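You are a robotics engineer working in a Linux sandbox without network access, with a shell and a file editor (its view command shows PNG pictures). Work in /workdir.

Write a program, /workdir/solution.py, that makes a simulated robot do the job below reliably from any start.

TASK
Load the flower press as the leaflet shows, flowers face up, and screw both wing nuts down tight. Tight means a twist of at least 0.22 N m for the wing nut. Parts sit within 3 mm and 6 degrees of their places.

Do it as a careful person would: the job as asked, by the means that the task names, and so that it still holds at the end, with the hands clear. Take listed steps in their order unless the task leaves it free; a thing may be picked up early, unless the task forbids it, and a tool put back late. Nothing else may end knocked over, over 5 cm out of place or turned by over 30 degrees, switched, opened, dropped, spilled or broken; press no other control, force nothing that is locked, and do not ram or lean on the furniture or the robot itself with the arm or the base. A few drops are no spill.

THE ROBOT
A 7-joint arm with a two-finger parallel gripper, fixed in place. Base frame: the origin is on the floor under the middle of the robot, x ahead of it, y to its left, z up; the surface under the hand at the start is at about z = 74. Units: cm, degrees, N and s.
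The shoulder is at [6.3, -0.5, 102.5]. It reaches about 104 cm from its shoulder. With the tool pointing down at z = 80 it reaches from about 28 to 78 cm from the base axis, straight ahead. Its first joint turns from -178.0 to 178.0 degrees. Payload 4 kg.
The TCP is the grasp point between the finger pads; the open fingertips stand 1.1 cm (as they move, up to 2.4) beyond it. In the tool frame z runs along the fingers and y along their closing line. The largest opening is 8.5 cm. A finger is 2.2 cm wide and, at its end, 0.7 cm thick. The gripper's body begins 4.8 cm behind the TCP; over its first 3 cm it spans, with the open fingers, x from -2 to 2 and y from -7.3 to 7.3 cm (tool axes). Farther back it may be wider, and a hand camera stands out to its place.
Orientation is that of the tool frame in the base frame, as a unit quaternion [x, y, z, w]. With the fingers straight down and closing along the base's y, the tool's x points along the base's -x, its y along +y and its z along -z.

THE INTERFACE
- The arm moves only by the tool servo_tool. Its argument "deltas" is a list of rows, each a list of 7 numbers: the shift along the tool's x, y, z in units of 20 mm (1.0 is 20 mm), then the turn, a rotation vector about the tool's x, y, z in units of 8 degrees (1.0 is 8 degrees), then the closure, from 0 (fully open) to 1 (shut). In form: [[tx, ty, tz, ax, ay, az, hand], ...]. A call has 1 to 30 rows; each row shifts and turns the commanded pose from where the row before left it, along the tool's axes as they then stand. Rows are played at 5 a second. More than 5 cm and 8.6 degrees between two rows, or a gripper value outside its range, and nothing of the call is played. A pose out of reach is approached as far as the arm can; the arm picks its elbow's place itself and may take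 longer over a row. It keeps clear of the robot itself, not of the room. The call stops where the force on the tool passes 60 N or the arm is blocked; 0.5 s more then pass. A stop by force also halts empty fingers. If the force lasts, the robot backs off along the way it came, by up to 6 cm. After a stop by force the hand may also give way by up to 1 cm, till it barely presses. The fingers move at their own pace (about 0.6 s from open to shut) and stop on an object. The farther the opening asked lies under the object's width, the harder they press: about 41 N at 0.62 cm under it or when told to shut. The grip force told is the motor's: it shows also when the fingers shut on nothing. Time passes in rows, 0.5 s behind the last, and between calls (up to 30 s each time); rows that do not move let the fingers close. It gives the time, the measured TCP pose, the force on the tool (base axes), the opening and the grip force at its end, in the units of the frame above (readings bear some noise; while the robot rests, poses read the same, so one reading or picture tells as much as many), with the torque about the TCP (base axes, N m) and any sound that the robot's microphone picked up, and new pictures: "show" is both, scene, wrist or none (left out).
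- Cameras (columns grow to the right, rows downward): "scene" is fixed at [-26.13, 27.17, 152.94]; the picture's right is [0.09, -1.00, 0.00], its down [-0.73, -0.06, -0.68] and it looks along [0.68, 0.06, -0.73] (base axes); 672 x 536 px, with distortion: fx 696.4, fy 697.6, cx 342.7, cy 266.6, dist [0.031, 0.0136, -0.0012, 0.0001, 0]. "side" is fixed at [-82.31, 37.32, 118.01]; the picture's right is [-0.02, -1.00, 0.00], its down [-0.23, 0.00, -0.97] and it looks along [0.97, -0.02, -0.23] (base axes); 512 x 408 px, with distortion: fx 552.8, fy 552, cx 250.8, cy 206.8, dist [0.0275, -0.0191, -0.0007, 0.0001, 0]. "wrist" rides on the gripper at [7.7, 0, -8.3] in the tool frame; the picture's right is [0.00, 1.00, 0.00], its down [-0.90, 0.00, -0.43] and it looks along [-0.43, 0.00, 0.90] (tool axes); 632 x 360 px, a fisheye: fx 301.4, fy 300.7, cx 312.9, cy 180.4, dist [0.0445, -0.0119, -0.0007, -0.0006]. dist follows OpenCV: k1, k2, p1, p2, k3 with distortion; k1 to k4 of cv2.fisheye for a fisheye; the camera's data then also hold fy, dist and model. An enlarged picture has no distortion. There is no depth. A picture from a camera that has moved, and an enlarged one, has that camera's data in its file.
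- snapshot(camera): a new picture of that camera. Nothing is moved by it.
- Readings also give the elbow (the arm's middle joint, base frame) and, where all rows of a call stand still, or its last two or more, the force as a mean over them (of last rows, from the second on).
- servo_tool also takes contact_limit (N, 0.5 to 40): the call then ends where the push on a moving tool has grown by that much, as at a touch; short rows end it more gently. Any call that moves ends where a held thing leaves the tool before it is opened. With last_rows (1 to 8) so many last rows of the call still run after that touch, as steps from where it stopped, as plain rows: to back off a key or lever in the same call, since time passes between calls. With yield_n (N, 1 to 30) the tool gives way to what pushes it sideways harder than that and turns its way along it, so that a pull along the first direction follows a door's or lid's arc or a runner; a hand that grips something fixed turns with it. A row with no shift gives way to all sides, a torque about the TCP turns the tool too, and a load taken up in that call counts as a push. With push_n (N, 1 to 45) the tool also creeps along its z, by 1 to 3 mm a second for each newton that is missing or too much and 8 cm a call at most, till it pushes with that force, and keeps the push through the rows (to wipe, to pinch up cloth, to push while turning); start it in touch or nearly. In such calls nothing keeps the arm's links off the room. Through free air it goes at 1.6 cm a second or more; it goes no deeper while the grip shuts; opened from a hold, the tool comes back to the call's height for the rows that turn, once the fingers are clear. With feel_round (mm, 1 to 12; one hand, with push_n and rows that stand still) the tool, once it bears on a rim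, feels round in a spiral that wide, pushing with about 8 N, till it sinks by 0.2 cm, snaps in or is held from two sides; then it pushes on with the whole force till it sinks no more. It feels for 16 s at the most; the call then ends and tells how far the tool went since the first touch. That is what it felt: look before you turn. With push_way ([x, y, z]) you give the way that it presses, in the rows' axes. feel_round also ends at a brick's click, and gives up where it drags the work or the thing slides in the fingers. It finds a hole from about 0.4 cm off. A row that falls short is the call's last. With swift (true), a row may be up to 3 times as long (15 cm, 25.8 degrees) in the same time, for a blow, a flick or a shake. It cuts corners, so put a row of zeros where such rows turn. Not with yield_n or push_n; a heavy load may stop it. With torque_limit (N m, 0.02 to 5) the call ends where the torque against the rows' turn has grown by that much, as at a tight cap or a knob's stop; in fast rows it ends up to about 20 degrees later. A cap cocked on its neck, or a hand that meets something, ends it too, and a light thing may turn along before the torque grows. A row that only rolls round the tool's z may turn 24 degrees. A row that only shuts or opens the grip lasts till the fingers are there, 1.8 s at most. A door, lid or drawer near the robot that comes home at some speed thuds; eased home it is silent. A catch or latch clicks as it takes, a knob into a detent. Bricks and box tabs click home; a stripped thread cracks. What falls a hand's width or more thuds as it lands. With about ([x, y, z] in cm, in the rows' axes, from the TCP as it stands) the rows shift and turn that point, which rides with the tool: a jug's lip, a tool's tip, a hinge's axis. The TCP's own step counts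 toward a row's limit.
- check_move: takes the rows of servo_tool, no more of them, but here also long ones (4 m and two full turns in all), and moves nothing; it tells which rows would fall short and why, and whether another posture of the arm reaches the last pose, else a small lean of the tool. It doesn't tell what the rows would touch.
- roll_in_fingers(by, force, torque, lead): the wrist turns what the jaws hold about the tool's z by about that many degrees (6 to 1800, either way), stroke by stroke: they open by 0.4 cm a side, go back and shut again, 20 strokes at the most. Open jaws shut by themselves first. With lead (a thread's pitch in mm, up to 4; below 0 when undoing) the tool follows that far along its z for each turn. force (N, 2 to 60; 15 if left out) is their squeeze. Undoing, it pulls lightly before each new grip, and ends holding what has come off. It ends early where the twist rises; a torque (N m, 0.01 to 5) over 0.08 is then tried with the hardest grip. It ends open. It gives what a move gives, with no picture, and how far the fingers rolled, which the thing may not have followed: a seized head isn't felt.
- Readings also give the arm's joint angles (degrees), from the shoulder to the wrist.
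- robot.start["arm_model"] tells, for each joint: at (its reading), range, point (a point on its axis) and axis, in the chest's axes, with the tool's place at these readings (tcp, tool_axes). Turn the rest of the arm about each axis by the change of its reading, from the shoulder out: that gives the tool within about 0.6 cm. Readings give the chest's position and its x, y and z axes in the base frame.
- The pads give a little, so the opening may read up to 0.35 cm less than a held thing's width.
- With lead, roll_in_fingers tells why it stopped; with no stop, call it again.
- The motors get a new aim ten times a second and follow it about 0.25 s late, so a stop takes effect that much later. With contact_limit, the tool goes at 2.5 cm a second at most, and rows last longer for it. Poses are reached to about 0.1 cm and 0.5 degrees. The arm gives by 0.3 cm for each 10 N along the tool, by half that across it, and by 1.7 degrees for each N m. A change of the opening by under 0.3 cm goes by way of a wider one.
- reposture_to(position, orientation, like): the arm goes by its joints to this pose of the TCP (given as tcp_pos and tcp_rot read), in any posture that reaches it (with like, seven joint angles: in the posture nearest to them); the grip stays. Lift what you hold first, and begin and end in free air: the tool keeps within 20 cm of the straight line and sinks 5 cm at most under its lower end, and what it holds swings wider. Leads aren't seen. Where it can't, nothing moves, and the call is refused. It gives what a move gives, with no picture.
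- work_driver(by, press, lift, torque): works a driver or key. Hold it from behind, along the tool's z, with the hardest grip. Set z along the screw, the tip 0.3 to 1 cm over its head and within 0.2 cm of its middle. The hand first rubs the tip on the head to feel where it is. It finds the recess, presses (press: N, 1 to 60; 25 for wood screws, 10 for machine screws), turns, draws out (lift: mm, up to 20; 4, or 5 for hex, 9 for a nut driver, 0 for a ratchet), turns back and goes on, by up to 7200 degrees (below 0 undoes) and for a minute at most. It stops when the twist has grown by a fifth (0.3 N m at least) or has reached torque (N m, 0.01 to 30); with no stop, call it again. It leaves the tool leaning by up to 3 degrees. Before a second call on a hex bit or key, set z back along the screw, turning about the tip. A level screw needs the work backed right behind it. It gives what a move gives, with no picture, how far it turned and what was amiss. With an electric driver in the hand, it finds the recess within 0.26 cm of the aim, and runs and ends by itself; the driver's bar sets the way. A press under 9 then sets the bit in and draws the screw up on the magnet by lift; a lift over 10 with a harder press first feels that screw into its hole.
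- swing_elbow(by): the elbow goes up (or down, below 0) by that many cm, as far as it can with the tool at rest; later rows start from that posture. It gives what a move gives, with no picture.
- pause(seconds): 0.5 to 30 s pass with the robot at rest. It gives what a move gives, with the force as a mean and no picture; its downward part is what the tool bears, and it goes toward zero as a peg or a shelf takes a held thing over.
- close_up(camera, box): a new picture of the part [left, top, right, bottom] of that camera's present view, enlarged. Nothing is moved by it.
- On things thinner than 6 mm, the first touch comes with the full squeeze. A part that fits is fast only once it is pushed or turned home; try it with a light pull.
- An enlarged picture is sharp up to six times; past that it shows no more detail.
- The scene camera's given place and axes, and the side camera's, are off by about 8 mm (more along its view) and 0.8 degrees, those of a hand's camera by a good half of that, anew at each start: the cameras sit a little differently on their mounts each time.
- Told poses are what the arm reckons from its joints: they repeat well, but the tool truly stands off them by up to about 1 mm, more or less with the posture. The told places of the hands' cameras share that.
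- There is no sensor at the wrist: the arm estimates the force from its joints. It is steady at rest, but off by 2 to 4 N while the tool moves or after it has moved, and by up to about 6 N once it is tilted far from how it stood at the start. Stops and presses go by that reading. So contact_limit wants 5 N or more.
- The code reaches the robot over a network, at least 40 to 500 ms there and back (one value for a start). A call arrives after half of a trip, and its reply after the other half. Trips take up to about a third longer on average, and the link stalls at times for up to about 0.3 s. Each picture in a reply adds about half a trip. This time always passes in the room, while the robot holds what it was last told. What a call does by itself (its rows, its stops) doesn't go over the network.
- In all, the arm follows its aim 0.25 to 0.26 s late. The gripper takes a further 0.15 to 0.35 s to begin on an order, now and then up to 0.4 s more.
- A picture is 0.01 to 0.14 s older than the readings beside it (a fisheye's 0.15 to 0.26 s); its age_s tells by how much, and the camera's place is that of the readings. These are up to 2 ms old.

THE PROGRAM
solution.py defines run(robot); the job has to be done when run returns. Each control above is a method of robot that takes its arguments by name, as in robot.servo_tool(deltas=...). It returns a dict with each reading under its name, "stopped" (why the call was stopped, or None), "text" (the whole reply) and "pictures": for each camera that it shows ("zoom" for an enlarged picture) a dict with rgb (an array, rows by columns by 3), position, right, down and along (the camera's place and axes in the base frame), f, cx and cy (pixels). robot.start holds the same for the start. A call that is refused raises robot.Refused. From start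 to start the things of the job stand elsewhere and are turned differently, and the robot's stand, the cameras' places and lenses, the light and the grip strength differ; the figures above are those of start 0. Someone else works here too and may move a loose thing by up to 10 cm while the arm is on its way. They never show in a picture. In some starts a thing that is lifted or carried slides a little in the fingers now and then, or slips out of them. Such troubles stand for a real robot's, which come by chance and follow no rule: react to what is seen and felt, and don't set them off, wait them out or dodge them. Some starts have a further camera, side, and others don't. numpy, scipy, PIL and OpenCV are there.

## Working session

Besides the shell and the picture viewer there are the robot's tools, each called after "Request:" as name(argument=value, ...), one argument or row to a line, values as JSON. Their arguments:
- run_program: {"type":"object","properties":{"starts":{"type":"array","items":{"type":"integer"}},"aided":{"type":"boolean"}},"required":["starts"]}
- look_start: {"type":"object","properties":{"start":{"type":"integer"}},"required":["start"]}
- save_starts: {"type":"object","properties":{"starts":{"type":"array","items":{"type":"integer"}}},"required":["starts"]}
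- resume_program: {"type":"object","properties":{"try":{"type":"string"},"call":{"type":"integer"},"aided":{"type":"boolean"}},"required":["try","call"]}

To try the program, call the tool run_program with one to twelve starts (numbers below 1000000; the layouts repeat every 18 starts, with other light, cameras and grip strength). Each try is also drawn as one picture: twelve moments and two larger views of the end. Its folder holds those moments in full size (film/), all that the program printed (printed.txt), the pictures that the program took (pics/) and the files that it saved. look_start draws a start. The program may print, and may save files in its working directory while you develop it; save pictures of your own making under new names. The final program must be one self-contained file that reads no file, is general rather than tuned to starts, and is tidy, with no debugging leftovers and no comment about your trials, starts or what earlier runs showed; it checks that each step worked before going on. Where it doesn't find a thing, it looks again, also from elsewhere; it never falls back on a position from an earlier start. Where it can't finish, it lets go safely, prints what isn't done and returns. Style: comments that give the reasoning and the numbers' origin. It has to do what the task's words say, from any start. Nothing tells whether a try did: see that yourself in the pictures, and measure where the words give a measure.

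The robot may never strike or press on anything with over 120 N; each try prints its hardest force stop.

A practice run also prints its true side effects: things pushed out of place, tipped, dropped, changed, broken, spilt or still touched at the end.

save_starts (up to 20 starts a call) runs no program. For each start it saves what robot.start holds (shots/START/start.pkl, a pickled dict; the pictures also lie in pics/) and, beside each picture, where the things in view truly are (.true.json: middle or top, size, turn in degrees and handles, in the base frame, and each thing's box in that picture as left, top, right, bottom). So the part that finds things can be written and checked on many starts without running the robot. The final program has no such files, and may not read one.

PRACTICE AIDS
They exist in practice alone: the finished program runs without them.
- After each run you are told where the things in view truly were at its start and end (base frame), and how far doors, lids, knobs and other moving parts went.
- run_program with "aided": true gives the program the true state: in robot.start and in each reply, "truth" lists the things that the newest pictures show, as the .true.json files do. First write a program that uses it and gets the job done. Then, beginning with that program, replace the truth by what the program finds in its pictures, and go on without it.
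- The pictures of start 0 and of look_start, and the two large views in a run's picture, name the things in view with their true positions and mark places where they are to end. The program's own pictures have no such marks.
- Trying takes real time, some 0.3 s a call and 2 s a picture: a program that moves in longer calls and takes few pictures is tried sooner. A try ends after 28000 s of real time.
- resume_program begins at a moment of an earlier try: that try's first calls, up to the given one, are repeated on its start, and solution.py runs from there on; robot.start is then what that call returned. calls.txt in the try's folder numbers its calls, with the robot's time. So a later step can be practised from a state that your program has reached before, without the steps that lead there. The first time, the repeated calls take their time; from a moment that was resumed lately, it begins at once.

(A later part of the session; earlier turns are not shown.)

```bash
cd /workdir; cat src/g_job.py
```

```text
# ---------------------------------------------------------------- the job

# The leaflet's steps 2 to 12, as (part, its place along the press).
STEPS = [(name, 0) for name in ("felt pad", "yellow card", "felt pad", "blue card", "felt pad", "pink card",
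                                "felt pad", "lid")]
STEPS += [(name, x) for name in SMALL for x in (-STUD_X, STUD_X)]
# Hand camera views that cover the board, as the tool's x, y and heading on it, 23 cm up. Each column of
# risers is seen with three headings and from four places, which the camera's calibration needs.
SURVEY = [(-17, -6, 180), (-19, -9, 90), (-11, -6, 0), (17, -6, 0), (19, -9, 90), (11, -6, 180), (0, -7, 90)]
TRIES = 9           # for each step: three rounds of the three survey places
UNLIKE = 0.33       # how far glare and shade can put a plate's looks off those in LOOKS
CLEAR_HEIGHT = 15   # the TCP's height over the board at which the fingertips are 6 cm over the studs
STACK_TOP = BASE_THICK + sum(THICKNESS.get(name, 0) for name, x in STEPS if x >= 0)  # the washers' upper faces
CLEAR_OF_WINGS = WING_SPAN + 1.1  # the opening at which the fingers can roll round a nut
FIRST_ROLL = -155   # a nut is set on with the wrist wound back, 20 short of its limit, for a long first stroke
# The task asks for 0.22 N m. The arm reckons the twist from its joints and may be off by 0.15 N m.
STOP_TWIST = 0.4
# How far under its width each part is gripped; 0.62 gives the full 41 N. Cards buckle, so they get the least.
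SQUEEZE = {"felt pad": 0.25, "yellow card": 0.2, "blue card": 0.2, "pink card": 0.2, "lid": 0.35, "buffer": 0.6,
           "washer": 0.6, "wing nut": 1.3}


class Job:
    def __init__(self, robot):
        self.robot, self.arm = robot, Arm(robot)
        self.board = self.press = self.held = self.in_work = None
        self.loose, self.fitted = [], []
        self.lost = []   # parts that have to be found anew, as they were last known
        self.tried = []  # the tool's poses in the tries at the present step

    # ------------------------------------------------------------ getting about

    def solids(self, without=None):
        return ([solid.placed(self.board) for solid in BOARD] + [solid.placed(self.press) for solid in PRESS]
                + [solid for part in self.loose + self.fitted if part is not without for solid in part.solids])

    def ground(self, without=None):
        return Ground(self.board, self.solids(without))

    def travel(self, target):
        """To the target in a straight line if that keeps 2 cm off everything, else up, across and down."""
        arm, ground, points = self.arm, self.ground(), np.vstack(hand_points(round(self.arm.gap, 1)))
        lifts = [(tool[2, 3], ground.lift(tool, points, 2) + 1.5) for tool in arm.path(arm.tool, target, 1.5)]
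        height = max([z + lift for z, lift in lifts if lift > 0], default=0)
        arm.go(*[arm.at_height(end, height) for end in (arm.tool, target) if end[2, 3] < height], target)

    def carry(self, *targets):
        """Takes the held part by way of these poses. It rises no sooner than it must, so that it cannot fall far."""
        arm, hold, ground = self.arm, self.held, self.ground()
        points = np.vstack([*hand_points(hold.width), *(apply(hold.at, solid.skin(1)) for solid in hold.shape.solids)])
        line = [arm.tool]
        for target in targets:
            line += arm.path(line[-1], target, 2.5)
        # Things lie up to 1.9 cm high, and may have been moved. What is known is passed with 1.2 cm to spare.
        heights = [tool[2, 3] + max(ground.lift(tool, points, 2) + 1.2,
                                    self.board[2, 3] + 2.3 - apply(tool, points)[:, 2].min()) for tool in line]
        heights = maximum_filter1d(heights, 3)
        heights = np.minimum(np.maximum.accumulate(heights), np.maximum.accumulate(heights[::-1])[::-1])
        arm.go(*[arm.at_height(tool, height) for tool, height in zip(line, heights)], targets[-1], stride=3)

    def look(self, point, radius, without=None):
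        """A close-up that knows what else may hide the things round the point."""
        view = self.arm.look(point, radius)
        line = np.linspace(point, view.eye, 12)
        view.screens += [solid.placed(shift(z=-0.1)) for solid in self.solids(without)
                         if (line @ solid.normals.T - solid.offsets).max(axis=1).min() < radius]
        return view

    def views_of(self, point, radius, without=None, attempt=0):
        """Two close-ups of a ball round the point, from 7 cm apart; a later attempt takes them from elsewhere."""
        arm, ground, solids = self.arm, self.ground(), self.solids(without)
        outward = unit(np.cross(point - arm.shoulder, EZ))
        ball = point + raised(circle(1, corners=6), 0.2)
        options = []
        for lean, way in itertools.product((0, 12, 24, 36), range(0, 360, 30)):
            centred = shift(*point) @ turn(outward, lean) @ pointing_down((0, 0, 0), heading(self.board[:3, 0]) + way)
            pair = [centred @ shift(-3.5, y, -5 - radius) for y in (-3.5, 3.5)]
            if all(arm.reaches(tool, 135) and ground.hand_lift(tool, OPEN) < -1 for tool in pair):
                hidden = sum(solid.hides(ball, (tool @ arm.mount)[:3, 3]).mean() for tool in pair for solid in solids)
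                options.append((lean / 12 + 4 * hidden + angle_between(centred[:3, 0], arm.tool[:3, 0]) / 120, pair))
        if not options:
            raise Setback("a place is out of the hand camera's reach")
        views = []
        for tool in sorted(options, key=lambda option: option[0])[3 * attempt % len(options)][1]:
            self.travel(tool)
            views.append(self.look(point, radius, without))
        return views

    # ------------------------------------------------------------ finding things

    def find_board(self):
        """Roughly, from the plates that a fixed camera shows; if need be with the arm out of its way."""
        pictures = self.robot.start["pictures"]
        for aside in (-25, 50, None):
            for camera in [name for name in ("scene", "side") if name in pictures]:
                view = undistorted(pictures[camera])
                z = TABLE_TOP + BOARD_THICK
                middle = view.on_level(view.centre, z + 1.1) if camera == "scene" else (*self.arm.tool[:2, 3], z + 1.1)
                with contextlib.suppress(Setback):
                    return self.place_board(find_plates(view, level(middle), 55), z)
            if aside:
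                self.arm.go(turn(EZ, aside) @ self.arm.tool)
                pictures = {"scene": self.arm.ask("snapshot", camera="scene")["pictures"]["scene"]}
        raise Setback("the board with the press is not in sight")

    def place_board(self, plates, z):
        board, count = board_from_plates(plates, z)
        if count < 4:
            raise Setback("too few plates lie as the board holds them")
        self.board = self.press = board

    def wide_views(self, attempt=0):
        """The board from above; a later attempt sees it from other places."""
        self.arm.grip(OPEN)
        places = SURVEY if apply(inverse(self.board), self.arm.tool[:3, 3])[0] < 0 else SURVEY[::-1]
        dx, dy = [(0, 0), (4, -4), (-4, 3)][attempt % 3]
        views = []
        for x, y, way in places:
            self.travel(self.arm.drawn_in(self.board @ pointing_down((x + dx, y + dy, 23), way)))
            views.append(self.arm.look(apply(self.arm.tool, (0, 0, 22)), 30))
        return views

    def calibrate(self, attempt):
        """Finds the hand camera's true mount and colour cast and the board's exact place; returns the views."""
        arm = self.arm
        arm.stand_up()
        views = arm.match_readings(self.wide_views(attempt))
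        plates = self.plates_in(views)
        self.place_board([seen[0][1] for seen in plates], self.board[2, 3])
        plates = [seen for seen in plates if len(seen) > 1]
        mount, miss = solve_mount(plates)
        if miss > 0.6:
            raise Setback("the hand camera's views do not agree")
        # Turning the hand cannot tell the camera's place along the tool, but the fingertips in the picture do.
        arm.mount = mount
        arm.grip(6.0)
        view = arm.look(apply(arm.tool, (1, 0, 1)), 5)
        view.screens = []
        for z in np.arange(-1.6, 1.7, 0.2):  # going out along the plain pads, the first edge is their end
            at, share = fit(fingertip_shape(arm.gap), view.tool @ shift(z=z), [view], 0.2, [0, 0, 1, 0, 0, 0])
            if share > 0.8:
                break
        else:
            raise Setback("the fingertips do not show clearly")
        arm.grip(OPEN)
        arm.mount = inverse(at) @ view.tool @ mount
        # Half of the plates are grey felt, and the others' colours lie to both sides of that.
        red, blue = np.median([self.looks(seen)[:2] for seen in plates], axis=0)
        arm.white = arm.white * np.exp([red, 0, -blue])
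        return [arm.view(view.picture) for view in views]

    def on_press(self, place):
        return np.abs(apply(inverse(self.press), place)[:2] / (8, 3)).max() < 1

    def on_leaflet(self, place):
        """What seems to lie there is one of the leaflet's drawings."""
        x, y, _ = apply(inverse(self.board), place)
        return abs(x) < 24 and y > LEAFLET_Y

    def plates_in(self, views):
        """The sightings of all loose plates."""
        return [seen for seen in sight_plates(views, self.board @ shift(0, -5, RISER_HEIGHT + 0.3), 40)
                if not self.on_press(seen[0][1][:3, 3]) and not self.on_leaflet(seen[0][1][:3, 3])]

    @staticmethod
    def looks(seen):
        """A plate's colours in its darkest view, as glare bleaches them, and its pattern."""
        return np.append(min((looks for _, _, looks in seen), key=lambda looks: looks[0])[1:3],
                         np.mean([looks[3] for _, _, looks in seen]))

    def unlike(self, seen, name):
        return np.linalg.norm(self.looks(seen) - LOOKS[name])

    def wanted(self, names):
        """One entry for each part with one of these names that is not in the press yet."""
        return [name for name, _ in STEPS[len(self.fitted):] if name in names]

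    def note_plates(self, views):
        """Notes the plates that lie flat and free, sharing out the names by their looks."""
        def fitted_as(name, seen):
            return best_of(fit_plate(name, face @ shift(z=-THICKNESS[name]), views, 0.4) for _, face, _ in seen)

        # A table's edge can pass for a plate in one view. In four it meets under 0.6 of the edges, a plate over 0.8.
        plates = [seen for seen in self.plates_in(views)
                  if any(fitted_as(name, seen)[1] > 0.7 for name in ("felt pad", "lid"))]
        names = self.wanted(PLATES)
        unlike = np.array([[self.unlike(seen, name) for name in names] for seen in plates])
        for row, column in zip(*linear_sum_assignment(unlike.reshape(-1, len(names)) ** 2)):
            at, share = fitted_as(names[column], plates[row])
            if share > 0.55 and unlike[row, column] < UNLIKE:
                self.loose.append(Part(names[column], at))

    def check_plates(self, views):
        """Forgets the loose plates that are no longer where they were, and follows those that were only nudged."""
        for part in [part for part in self.loose if part.name in PLATES]:
            at, share = fit_plate(part.name, part.at, views, 0.6)
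            if share > 0.7:
                part.at = at
            elif share < 0.3:  # with more than that it is rather covered than gone
                self.loose.remove(part)

    def note_fallen(self, views, name, place):
        """Finds a plate that has slipped or been shifted, most likely near this place; it may lean on something."""
        others = [part for part in self.loose if part.name in PLATES]
        known = [part.at @ shift(z=THICKNESS[part.name]) for part in others] + [self.seat(0)]

        def is_new(face):
            """It is neither a known plate nor a layer of the stack."""
            x, y, z = apply(inverse(self.seat(0)), face[:3, 3])
            if np.hypot(x, y) < 2 and z < 0:
                return False
            return all(distance(face, other) > 0.6 or abs(face[:3, 0] @ other[:3, 0]) < 0.99 for other in known)

        def judged(face, doubt):
            at, share = fit_plate(name, face @ shift(z=-THICKNESS[name]), views, 0.3)
            return at, (share - doubt) * is_new(at @ shift(z=THICKNESS[name]))

        near = find_fallen(views, name, level((*place[:2], self.board[2, 3]), heading(self.board[:3, 0])), others)
        fits = [judged(face, 0.015 * rank) for rank, face in enumerate(filter(is_new, near))]
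        # One that lies flat shows anywhere on the board. It may be another that was shifted, so it counts for less.
        sought = [other for other in PLATES if self.missing(other)]
        for seen in self.plates_in(views):
            if self.unlike(seen, name) <= min(UNLIKE, *(self.unlike(seen, other) for other in sought)):
                fits += [judged(face, 0.2) for _, face, _ in seen if is_new(face)]
        at, share = best_of(fits + [(None, 0)])
        if share < 0.45:
            raise Setback(f"the {name} is not in sight")
        self.loose.append(Part(name, at if at[:3, 0] @ self.board[:3, 0] > 0 else at @ turn(EZ, 180)))
        return self.loose[-1]

    def missing(self, name):
        """How many parts of this name are still wanted and not known to lie anywhere."""
        return len(self.wanted([name])) - sum(part.name == name for part in self.loose)

    def note_small(self, views, name, attempt):
        """Looks closely for the missing parts of this name: where they were last, and where the views suggest."""
        def is_new(place, apart):
            twins = [part for part in self.loose + self.fitted if part.name == name]
            return all(np.linalg.norm(place - part.middle) > apart for part in twins)

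        count = self.missing(name)
        if not count:
            return
        last = [part.middle for part in self.lost if part.name == name][::-1][:2]
        last = [place + (self.ground().lift(np.eye(4), [place], 0) + 0.5) * EZ for place in last]
        # A part that has slipped from the fingers may lie on the stack as well as on the board.
        low = [place for place in find_small(views, name, self.board @ shift(0, -5, 0.6), 40)
               if not self.on_press(place) and not self.on_leaflet(place) and is_new(place, 1.5)]
        high = [place for place in find_small(views, name, self.seat(0) @ shift(z=0.6), 10)
                if self.on_press(place) and is_new(place, 1.2)]
        for place in last[:count] + low[:count] + high[:1] + low[count:count + 2] + last[1:]:
            if self.missing(name) and is_new(place, 1):
                with contextlib.suppress(Setback):
                    part = self.inspect(name, place, attempt)
                    if is_new(part.middle, 0.4) and not (name == "wing nut" and self.on_stud(part.at)):
< truncated lines 258-297 >
...seat(self, x):
        """Where the next part comes to rest at this place along the press."""
        under = [THICKNESS.get(name, 0) for name, place in STEPS[:len(self.fitted)] if place in (0, x)]
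        return self.press @ shift(x, 0, BASE_THICK + sum(under))

    def release_pose(self, hold, seat, ground):
        """The pose at which the held part is let go on the studs, or None if the hand cannot bring it there.

        A nut is set on the stud's tip. Other parts go down till the fingertips are just over the stack.
        """
        arm, tip = self.arm, self.press[2, 3] + STUD_TOP
        if angle_between(hold.at[:3, 2], -EZ) > {"wing nut": 8, "buffer": 30, "washer": 53}.get(hold.name, 45):
            return None
        if hold.name == "wing nut":
            at = shift(z=tip - seat[2, 3]) @ seat
            return at @ turn(EZ, arm.roll(hold.tool(at)) - FIRST_ROLL)
        options = [seat] if hold.name in PLATES else [seat @ turn(EZ, way) for way in range(0, 360, 20)]
        for at in sorted(options, key=lambda at: angle_between(hold.tool(at)[:3, 0], arm.tool[:3, 0])):
            at = shift(z=max(0.0, hold.lift(ground, at)) + 0.1) @ at
            if at[2, 3] < tip - 0.3 and all(arm.reaches(shift(z=z) @ hold.tool(at), 140) for z in (0, 6)):
                return at
        return None

    def take(self, part, seat):
        arm, ground = self.arm, self.ground(without=part)
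        # The part's own height is known better than the board's, so what it lies on is set to meet it.
        sunk = ground.lift(part.at, part.shape.corners, 0)
        if abs(sunk) < 0.2:
            ground.to_board = shift(z=sunk) @ ground.to_board

        def next_step(hold):
            tool = hold.tool(part.at)
            cost = 1.5 * sum(distance(tool, other) < 1.2 and angle_between(tool[:3, 1], other[:3, 1]) < 6
                             for other in self.tried)
            if self.release_pose(hold, seat, ground) is not None:
                return cost
            lean = hold.lean_left()
            return cost + (10 if lean is None else 1.5 + lean / 16)

        grasp = choose_grasp(part, arm, ground, next_step)
        if grasp is None:
            raise Setback(f"there was no room to take the {part.name}")
        hold, tool = grasp
        self.tried.append(hold.tool(part.at))
        arm.grip(hold.opening)
        self.travel(tool @ shift(z=-3))
        view = self.look(part.middle, part.shape.radius + 1, without=part)
        at, share = best_of(fit(part.shape, at, [view], 0.2, [1, 1, 1, 5, 5, 5 * (part.name not in RINGS)])
                            for at in (part.at, search(part.shape, part.at, view, [0.3, 0.3, 0.3, 0, 0, 0], 0.07)))
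        # On its riser a plate meets 0.94 of its edges or more, and still 0.7 if it has been slid along.
        if share < (0.8 if part.name in PLATES and len(self.tried) == 1 else SEEN):
            raise Setback(f"the {part.name} is no longer where it was")
        tool, part.at = levelled(at) @ inverse(part.at) @ tool, levelled(at)
        if arm.creep(tool @ shift(z=-0.15)):
            raise Setback(f"the fingers met something on the way to the {part.name}")
        arm.settle(tool)
        arm.grip(hold.width - SQUEEZE[part.name])
        if not arm.gripping or abs(arm.gap - hold.width) > 0.5:
            raise Setback(f"the fingers did not close on the {part.name}")
        error = inverse(arm.tool) @ tool
        hold.at = shift(error[0, 3], 0, error[2, 3]) @ hold.at
        self.loose.remove(part)
        self.held = hold
        self.lift_off()

    def lift_off(self):
        """Lifts the part just taken. A plate that hangs on a stud is levelled first, or it would lift the press."""
        arm, hold = self.arm, self.held
        at, ways = arm.tool @ hold.at, []
        for x, stud in itertools.product((-STUD_X, STUD_X), repeat=2):
            hole = apply(at, (x, 0, 0))
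            if hold.name in PLATES and np.linalg.norm((hole - self.seat(stud)[:3, 3])[:2]) < 0.5:
                top = apply(at, hold.shape.corners)[:, 2].max()
                ways = [hold.tool(level((*hole[:2], top), heading(at[:3, 0])) @ shift(-x))]
        arm.go(*ways, shift(z=3 if ways else 1.5) @ (ways or [arm.tool])[0], stride=1)
        if not arm.gripping:
            raise Setback(f"the {hold.name} has slipped from the fingers")

    def look_in_hand(self):
        """Finds the held part anew, as it may have slid or swung between the pads; returns the view."""
        arm, hold = self.arm, self.held
        if not arm.gripping:
            raise Setback(f"the {hold.name} has slipped from the fingers")
        plate, at = hold.name in PLATES, arm.tool @ hold.at
        if hold.name in RINGS:  # like the other parts, it then has its y along the closing line
            at = at @ turn(EZ, heading(hold.at[1, :3]) - 90)
        view = arm.look(apply(at, hold.shape.middle) - (0 if plate else 0.8 * EZ), 9 if plate else 3.4)
        closing = np.eye(3)[np.abs(arm.tool[:3, 1] @ at[:3, :3]).argmax()]
        spread = [1, 1, 1, *20 * closing + 4] * np.append(np.ones(5), hold.name not in RINGS)

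        def within_pads(poses):
            """A small part's middle is at most half its height off the pads; what looks alike beyond is another."""
            x, _, z = moved(inverse(view.tool) @ poses, [hold.shape.middle])[:, 0].T
            off = np.hypot(np.maximum(np.abs(x) - 1.1, 0), np.maximum(z - fingertip(arm.gap), 0))
            return plate | (off < hold.shape.middle[2] + 0.4)

        fits = [fit(hold.shape, at, [view], 0.2, spread)]
        if fits[0][1] < 0.8:
            swings = [closing * step * (4 if plate else 12) for step in range(-6, 7)]
            for swing in swings + [EZ * spin for spin in (-30, -15, 15, 30) if hold.name == "wing nut"]:
                near = search(hold.shape, at @ nudged(hold.shape, [0, 0, 0, *swing])[0], view,
                              [*1.5 * (1 - closing), 0, 0, 0], 0.1, within_pads)
                near, share = fit(hold.shape, near, [view], 0.2, spread)
                # A washer swung by 70 degrees has the same outline again, so the smaller swing is preferred.
                fits.append((near, share - 0.002 * angle_between(near[:3, 2], at[:3, 2])))
        found, share = best_of(fits)
        if share < SEEN - 0.1:
            raise Setback(f"the {hold.name} does not show in the hand")
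        hold.at = inverse(view.tool) @ found
        return view

    def sight_stud(self, tool, x):
        """From this pose, drawn back till the camera sees past the held part, finds both that and the stud anew."""
        arm, hold = self.arm, self.held
        tip = apply(self.press, raised(circle(0.6, (x, 0), 8), STUD_TOP))
        for _ in range(10):
            eye = (tool @ arm.mount)[:3, 3]
            if not any(solid.placed(tool @ hold.at).hides(tip, eye).any() for solid in hold.shape.solids):
                break
            tool = shift(*-0.3 * unit(tool[:3, 0] * (1, 1, 0))) @ tool
        self.carry(tool)
        view = self.look_in_hand()
        view.screens += [solid.placed(view.tool @ hold.at) for solid in hold.shape.solids]
        stud = search(STUD, self.press @ shift(x), view, [0.2, 0.2, 0, 0, 0, 0], 0.03)
        stud, share = fit(STUD, stud, [view], 0.06, [1, 1, 0, 0, 0, 0])
        if share > 0.5:
            self.press = stud @ shift(-x)

    def thread_on(self, x):
        """Brings the held part down over the stud or studs; says whether the hand could hold it that way."""
        arm, hold, plate = self.arm, self.held, self.held.name in PLATES
        for _ in range(4):
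            end = self.release_pose(hold, self.seat(x), self.ground())
            if end is None:
                return False

            def tool_at(height):
                """The tool's pose that has the part's underside so far over the studs' tips."""
                return hold.tool(shift(z=self.press[2, 3] + STUD_TOP + height - end[2, 3]) @ end)

            planned = hold.at
            if plate:
                # It comes over the studs end first: a plate that falls on them sideways may turn over.
                along = apply(inverse(self.press), (arm.tool @ hold.at)[:3, 3])[0]
                in_line = arm.drawn_in(shift(*np.sign(along) * 17 * self.press[:3, 0]) @ tool_at(-3))
                self.carry(*([in_line] if abs(along) > 12 else []), tool_at(1.3))
                self.look_in_hand()
            else:
                self.sight_stud(tool_at(1.5), x)
            if angle_between(hold.at[:3, 2], planned[:3, 2]) > 5:  # it has swung, so the hand leans and looks again
                continue
            end = self.release_pose(hold, self.seat(x), self.ground())
            if end is None:
                return False
            arm.go(tool_at(0.3), stride=1)
            arm.settle(tool_at(0.25))
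            if self.start_nut(x) if hold.name == "wing nut" else self.slide_down(end):
                return True
            arm.go(shift(z=2) @ arm.tool, stride=1)
        raise Setback(f"the {hold.name} does not go onto the studs")

    def slide_down(self, end):
        """Lowers the held part over the studs' tips and on to its end pose; says whether it went on."""
        arm, hold, before = self.arm, self.held, self.held.at
        rest = max(0.0, self.press[2, 3] + STUD_TOP - 1 - end[2, 3])
        # A part that misses a stud is stopped by it, or gives way in the fingers; 1 cm down that shows.
        if arm.creep(hold.tool(shift(z=rest) @ end), stride=0.2, limit=6):
            return False
        self.look_in_hand()
        gave = apply(hold.at, hold.shape.middle) - apply(before, hold.shape.middle)
        swung = angle_between(hold.at[:3, 2], before[:3, 2])
        if np.linalg.norm(gave) > 0.35 or swung > (2.5 if hold.name in PLATES else 9):
            return False
        hold.at = before
        if rest:
            arm.creep(hold.tool(end))
        return True

    def let_go(self, rise=3):
        """Opens and rises; returns the part as it was left."""
        hold, self.held = self.held, None
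        part = self.in_work = Part(hold.name, self.arm.tool @ hold.at)
        self.arm.grip(hold.opening)
        if rise:
            self.arm.go(shift(z=rise) @ self.arm.tool, stride=1.5)
        return part

    def lay_down(self):
        """Sets the held part on a free place, upright if the hand can turn it so far, to take it anew."""
        arm, hold, ground = self.arm, self.held, self.ground()
        if hold.name in PLATES:  # let go at a slant on a riser's edge, it tips down onto the riser
            ways, support = [hold.resting(lean) for lean in range(0, 49, 8)], raised(rectangle(*RISER), 0)
            places = [self.board @ level((x, y, RISER_HEIGHT), way) for x, y in RISERS for way in (0, 180)]
        else:
            lean = hold.lean_left()
            if lean is None:
                # It stays as it hangs under upright fingers, closing toward the robot: the hand can then lean
                # along the board, where it has the most room.
                ways = [pointing_down((0, 0, 0), way) @ pose(hold.at[:3, :3]) for way in (0, 180)]
            else:
                ways = [turn(EZ, way) @ hold.resting(lean) for way in range(0, 360, 30)]
            support = hold.shape.corners
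            places = [self.board @ shift(x, y) for x in range(-12, 13, 2) for y in range(-18, 3, 2)]
        room = hold.shape.corners * (1, 1, 0) if hold.name in PLATES else np.zeros((1, 3))
        options = []
        for place in places:
            if ground.lift(place, room, 0.8 if hold.name in PLATES else 2.8) < 0.1:
                for way in ways:
                    at = place @ shift(z=0.05 - apply(way, support)[:, 2].min()) @ way
                    rise, tool = max(0.0, hold.lift(ground, at)), hold.tool(at)
                    if rise < hold.drop + 0.1 and arm.reaches(tool, 135) and arm.reaches(shift(z=6) @ tool, 135):
                        cost = (distance(place, self.board @ shift(y=-13)) / 20 + abs(arm.roll(tool)) / 150 + 3 * rise
                                + tilt_of(way) / 5 + angle_between(place[:3, 0], self.board[:3, 0]) / 60)
                        options.append((cost, shift(z=rise) @ tool, place))
        if not options:
            raise Setback(f"no free place for the {hold.name}")
        _, tool, place = min(options, key=lambda option: option[0])
        self.carry(shift(z=2) @ tool)
        if not arm.creep(tool):
            arm.settle(tool)
        part = self.let_go(0)
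        arm.go(arm.drawn_in(arm.tool @ shift(z=-3)), stride=1)  # along the fingers, as one may be under the part
        if hold.name in PLATES:
            part.at = place
        return part

    def look_at_seat(self, x, radius, attempt):
        """A close-up from over the press; a later attempt has the light from another side."""
        arm = self.arm
        arm.grip(OPEN)
        way = heading(arm.tool[:3, 0]) if attempt == 0 else heading(self.press[:3, 0]) + 90 * attempt
        for way in (way, way + 90, way + 180):
            over = pointing_down(apply(self.press, (x, 0, STUD_TOP + 7)), way) @ shift(-2)
            if arm.reaches(over, 160):
                break
        self.travel(over)
        return arm.look(apply(self.press, (x, 0, STUD_TOP - 1.5)), radius)

    def check_seated(self, name, x, attempt):
        """The pose of the plate or ring, if it lies on its seat."""
        seat, plate = self.seat(x), name in PLATES
        view = self.look_at_seat(x, 9 if plate else 3, attempt)
        if plate:
            press, share = fit(STUDS, self.press, [view], 0.15, [1, 1, 0, 0, 0, 5])
            if share > 0.5:
                self.press, seat = press, press @ inverse(self.press) @ seat
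        at, share = fit(SHAPES[name], seat, [view], 0.15, [1, 1, 0.3, 1, 1, 5 * plate])
        # The part under it has the same outline, so the colour on top has to be the right one as well.
        face = at @ shift(z=THICKNESS[name])
        if plate:
            under = self.fitted[-1].name if self.fitted else "lid"  # the base is of the lid's wood
            # After a slip it may lean on the studs and cover one side only, so each side is then judged by itself.
            looks = np.array([plate_looks(view, face, sides)[1:] for sides in ([[-1], [1]] if attempt else [[-1, 1]])])
            right = all(np.linalg.norm(looks - LOOKS[name], axis=1) < np.linalg.norm(looks - LOOKS[under], axis=1))
            right &= name == "lid" or (looks[:, 2].min() > 0.02) == (name != "felt pad")  # glare spares the flowers
        else:
            redness = np.median(sample(tint(view, "buffer"), view.project(apply(face, raised(circle(0.65), 0)))[None]))
            right = (redness > 0.25) == (name == "buffer")
        if share < 0.65 or distance(at, seat) > 0.3 or at[2, 3] < seat[2, 3] - 0.16 or tilt_of(at) > 2.5 or not right:
            raise Setback(f"the {name} does not lie on its seat")
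        return seat
```

```bash
cd /workdir; sed -n 256,300p src/g_job.py; cat src/h_nuts.py
```

```text
                    part = self.inspect(name, place, attempt)
                    if is_new(part.middle, 0.4) and not (name == "wing nut" and self.on_stud(part.at)):
                        self.loose.append(part)

    def inspect(self, name, place, attempt=0):
        """The small part that lies near this place. Glare may spoil a pair of views, so it is tried from two sides."""
        def from_side(side):
            views = self.views_of(place, 3.5, attempt=side)
            if name != "washer":
                return Part(name, best_pose(views, name, poses_by_silhouette(views, name, place)))
            others = [part.middle for part in self.loose + self.fitted if part.name in RINGS]
            return Part(name, best_pose(views, name, poses_of_washer(views, place, self.ground(), others)))

        try:
            return from_side(attempt)
        except Setback:
            return from_side(attempt + 1)

    def prepare(self, attempt):
        self.loose = []
        views = self.calibrate(attempt)
        self.note_plates(views)
        if self.loose:
            plates = [part.at for part in self.loose]
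            self.place_board(plates, np.median([at[2, 3] for at in plates]) - RISER_HEIGHT)
        self.find_studs(attempt)
        for name in SMALL:
            self.note_small(views, name, attempt)

    def find_studs(self, attempt):
        views = self.views_of(apply(self.press, (0, 0, STUD_TOP - 2)), 8.5, attempt=attempt)
        for view in views:
            view.screens = view.screens[:8]
        at = search(STUDS, self.press, views[0], [0.4, 0.4, 0, 0, 0, 2], 0.06)
        at, share = fit(STUDS, at, views, 0.12, [1, 1, 0.02, 0, 0, 5])
        if share < 0.5:
            raise Setback("the studs do not show clearly")
        self.press = at

    # ------------------------------------------------------------ moving a part

    def seat(self, x):
        """Where the next part comes to rest at this place along the press."""
        under = [THICKNESS.get(name, 0) for name, place in STEPS[:len(self.fitted)] if place in (0, x)]
        return self.press @ shift(x, 0, BASE_THICK + sum(under))

    # ------------------------------------------------------------ the wing nuts

    def start_nut(self, x):
        """Presses the held nut lightly on the stud and turns it as far as the wrist goes; says whether it took."""
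        arm, axis = self.arm, self.press @ shift(x)

        def turn_about_stud(degrees, **options):
            start = inverse(axis) @ arm.tool
            steps = np.linspace(0, degrees, int(abs(degrees) / 8) + 2)[1:]
            return arm.follow([axis @ turn(EZ, -step) @ start for step in steps], torque_limit=STOP_TWIST, **options)

        arm.creep(shift(z=-0.45) @ arm.tool, stride=0.15, limit=5)
        if not turn_about_stud(-2 * FIRST_ROLL - 6, push_n=5):
            with contextlib.suppress(Setback):
                at = self.find_nut(x, axis[2, 3] + STUD_TOP - 0.3)
                if at[2, 3] < axis[2, 3] + STUD_TOP - 0.12:  # the stud's tip is in its hole
                    self.held.at = inverse(arm.tool) @ at
                    return True
        turn_about_stud(FIRST_ROLL - arm.roll(arm.tool))  # off the thread again, or lifting it would lift the press
        return False

    def on_stud(self, at):
        """Whether a nut at this pose sits square on a stud. It may then be on the thread, and must not be lifted."""
        x, y, z = apply(inverse(self.press), at[:3, 3])
        return tilt_of(at) < 8 and np.hypot(abs(x) - STUD_X, y) < 0.4 and z > STACK_TOP - 0.5

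    def find_nut(self, x, z, view=None):
        """The pose of the nut that sits on this stud at about this height."""
        shape, place = SHAPES["wing nut"], np.append(self.seat(x)[:2, 3], z)
        view = view or self.arm.look(place + 0.8 * EZ, 3)
        # A held nut turns by no more than 34 degrees between the pads; at other headings they would hide its wings.
        ways = heading((view.tool @ self.held.at)[:3, 0]) + np.array([-30, 0, 30]) if self.held else range(0, 180, 30)
        # The arm's error changes by up to 2 mm as the wrist rolls, so the nut is also sought to the sides.
        guesses = [search(shape, level(place, way), view, [0.21, 0.21, 0.51, 0, 0, 16], 0.1) for way in ways]
        at, share = best_of(fit(shape, guess, [view], 0.15, [1, 1, 1, 5, 5, 20]) for guess in guesses)
        if share < SEEN or not self.on_stud(at):
            raise Setback("the wing nut does not sit square on its stud")
        return at

    def stroke(self, x, at, end, step, **options):
        """Turns the nut by about half a turn, till the wrist's roll is at end; returns its pose and if it bound.

        The fingers take it by the hub, with the wings between them: where the hub slips, the pads' edges
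        drive the wings.
        """
        arm = self.arm
        tool = pointing_down((*self.seat(x)[:2, 3], at[2, 3] + 0.3 + fingertip(2 * HUB_RADIUS)), heading(at[:3, 0]))
        if not 60 <= (end - arm.roll(tool)) * np.sign(end) < 240:
            tool = tool @ turn(EZ, 180)
        if distance(arm.tool, tool) > 1:
            self.travel(shift(z=2.5) @ tool)
            arm.creep(tool)
        else:
            arm.roll_by(arm.roll(tool) - arm.roll(arm.tool))
        arm.settle(tool, within=0.07)
        arm.grip(0)
        if abs(arm.gap - 2 * HUB_RADIUS) > 0.6:
            raise Setback("the fingers did not close on the wing nut's hub")
        bound = arm.roll_by(end - arm.roll(arm.tool), step, **options)
        arm.grip(CLEAR_OF_WINGS)
        return self.find_nut(x, at[2, 3]), bound

    def tighten(self, x, at, stops=2):
        """Screws the nut down till the torque has stopped so many strokes in a row; returns its pose."""
        arm, in_a_row = self.arm, 0
        tip, washer = self.press[2, 3] + STUD_TOP, self.press[2, 3] + STACK_TOP
        arm.grip(CLEAR_OF_WINGS)
        for _ in range(26):  # the 0.9 cm of 1 mm thread take 18 half turns
            # While the nut is high it may not have taken yet, so it is pressed on. Near the washer the rows
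            # are short, as a stop takes effect 0.25 s late.
            press = {"push_n": 5} if at[2, 3] > tip - 0.22 else {}
            step = 22.5 if at[2, 3] > washer + 0.25 else 10
            at, bound = self.stroke(x, at, 90, step, torque_limit=STOP_TWIST, **press)
            in_a_row = in_a_row + 1 if bound else 0
            if in_a_row == stops and at[2, 3] < washer + 0.3:
                arm.go(shift(z=4) @ arm.tool)
                return at
            if in_a_row == 3:  # it binds before it is down, so it is undone, to be started anew
                for _ in range(int((tip - at[2, 3]) / 0.05)):
                    at = self.stroke(x, at, -90, 22.5)[0]
                in_a_row = 0
        raise Setback("the wing nut does not get tight")

    # ------------------------------------------------------------ the whole

    def make_fast(self, attempt, at=None):
        """Notes the next part as fitted if it is on its seat; a nut that is on its stud is screwed down first."""
        name, x = STEPS[len(self.fitted)]
        if name == "wing nut":
            if at is None:
                at = self.find_nut(x, self.seat(x)[2, 3] + 0.4, self.look_at_seat(x, 3, attempt))
            at = self.tighten(x, at)
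        else:
            at = self.check_seated(name, x, attempt)
        self.fitted.append(Part(name, at))
        self.in_work, self.tried = None, []

    def fit_next(self, *parts):
        name, x = STEPS[len(self.fitted)]
        parts = parts or [part for part in self.loose if part.name == name]
        if not parts:
            raise Setback(f"no {name} is in sight")

        def rank(part):
            """One that lies in the way at the stud goes first, else a near one that lies level."""
            away = np.linalg.norm((part.middle - self.seat(x)[:3, 3])[:2])
            return away > 4, away + tilt_of(part.at)

        part = min(parts, key=rank)
        for _ in range(4):
            self.in_work = part
            self.take(part, self.seat(x))
            if self.thread_on(x):
                return self.make_fast(0, self.let_go(0 if name == "wing nut" else 3).at)
            part = self.lay_down()
            if name not in PLATES:
                self.arm.grip(OPEN)
                part = self.inspect(name, part.middle)
            self.loose.append(part)
        raise Setback(f"the {name} cannot be held as it goes on")

    def free_hand(self):
        """Sets down what the fingers hold, if anything, and rises clear."""
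        arm = self.arm
        if self.held and arm.gripping:
            arm.go(arm.drawn_in(shift(z=2) @ arm.tool), stride=1)
            with contextlib.suppress(Setback):
                self.look_in_hand()
            self.lay_down()
        elif self.held:
            self.in_work = Part(self.held.name, arm.tool @ self.held.at)
        self.held = None
        if arm.reading["grip_force"] > 1:
            arm.grip(min(arm.gap + 1.1, OPEN))
        if self.board is not None and arm.tool[2, 3] < self.board[2, 3] + CLEAR_HEIGHT - 1:
            back = arm.drawn_in(arm.tool @ shift(z=-2.5))
            arm.go(back, arm.at_height(back, max(back[2, 3], self.board[2, 3] + CLEAR_HEIGHT)), stride=2)

    def withdraw(self):
        """As free_hand; a part for which no free place is found is lowered till it touches, and let go there."""
        try:
            self.free_hand()
        except TROUBLES:
            if self.held and self.arm.gripping:
                self.arm.creep(self.arm.at_height(self.arm.tool, self.board[2, 3]))
                self.let_go()
            self.free_hand()

    def try_again(self, attempt):
        """After a setback the part may be on its seat after all. If not, it is looked for.

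        Every third time all small parts are found anew, as one that was moved may be in the way.
        """
        self.withdraw()
        self.arm.stand_up()
        with contextlib.suppress(Setback):
            return self.make_fast(attempt)
        self.free_hand()
        name, views = STEPS[len(self.fitted)][0], self.wide_views(attempt - 1)
        if attempt % 3 == 0:
            self.lost += [part for part in self.loose if part.name in SMALL and part is not self.in_work]
        if self.in_work and self.in_work not in self.lost:
            self.lost.append(self.in_work)
        self.loose = [part for part in self.loose if part not in self.lost]
        self.check_plates(views)
        for small in SMALL:
            self.note_small(views, small, attempt - 1)
        if name in PLATES and self.missing(name):
            last_seen = self.in_work.middle if self.in_work else self.press[:3, 3]
            return self.fit_next(self.note_fallen(views, name, last_seen))
        if self.missing(name) and attempt < 4:  # its twin could get tangled with it
            raise Setback(f"a {name} is not in sight")
        self.fit_next()

    def check_first_nut(self, attempt):
        """Drawing down one end of the lid may slacken the nut at the other."""
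        self.free_hand()
        at = self.find_nut(-STUD_X, self.fitted[-2].at[2, 3], self.look_at_seat(-STUD_X, 3, attempt))
        self.tighten(-STUD_X, at, stops=1)

    def load(self):
        self.find_board()
        insist(self.prepare, 3)
        while len(self.fitted) < len(STEPS):
            insist(lambda attempt: self.try_again(attempt) if attempt else self.fit_next(), TRIES)
        insist(self.check_first_nut, 3)


def insist(step, tries):
    """Calls step(attempt) till it works."""
    for attempt in range(tries):
        try:
            return step(attempt)
        except TROUBLES as trouble:
            if attempt == tries - 1:
                raise
            print(f"Trying again: {trouble}.")


def run(robot):
    job = Job(robot)
    try:
        job.load()
        print("The press is loaded and both wing nuts are tight.")
    except TROUBLES as trouble:
        left = ", ".join(name for name, _ in STEPS[len(job.fitted):]) or "the last check of the first wing nut"
        print(f"Stopped: {trouble}. Not done: {left}.")
    with contextlib.suppress(*TROUBLES):
        job.withdraw()
```

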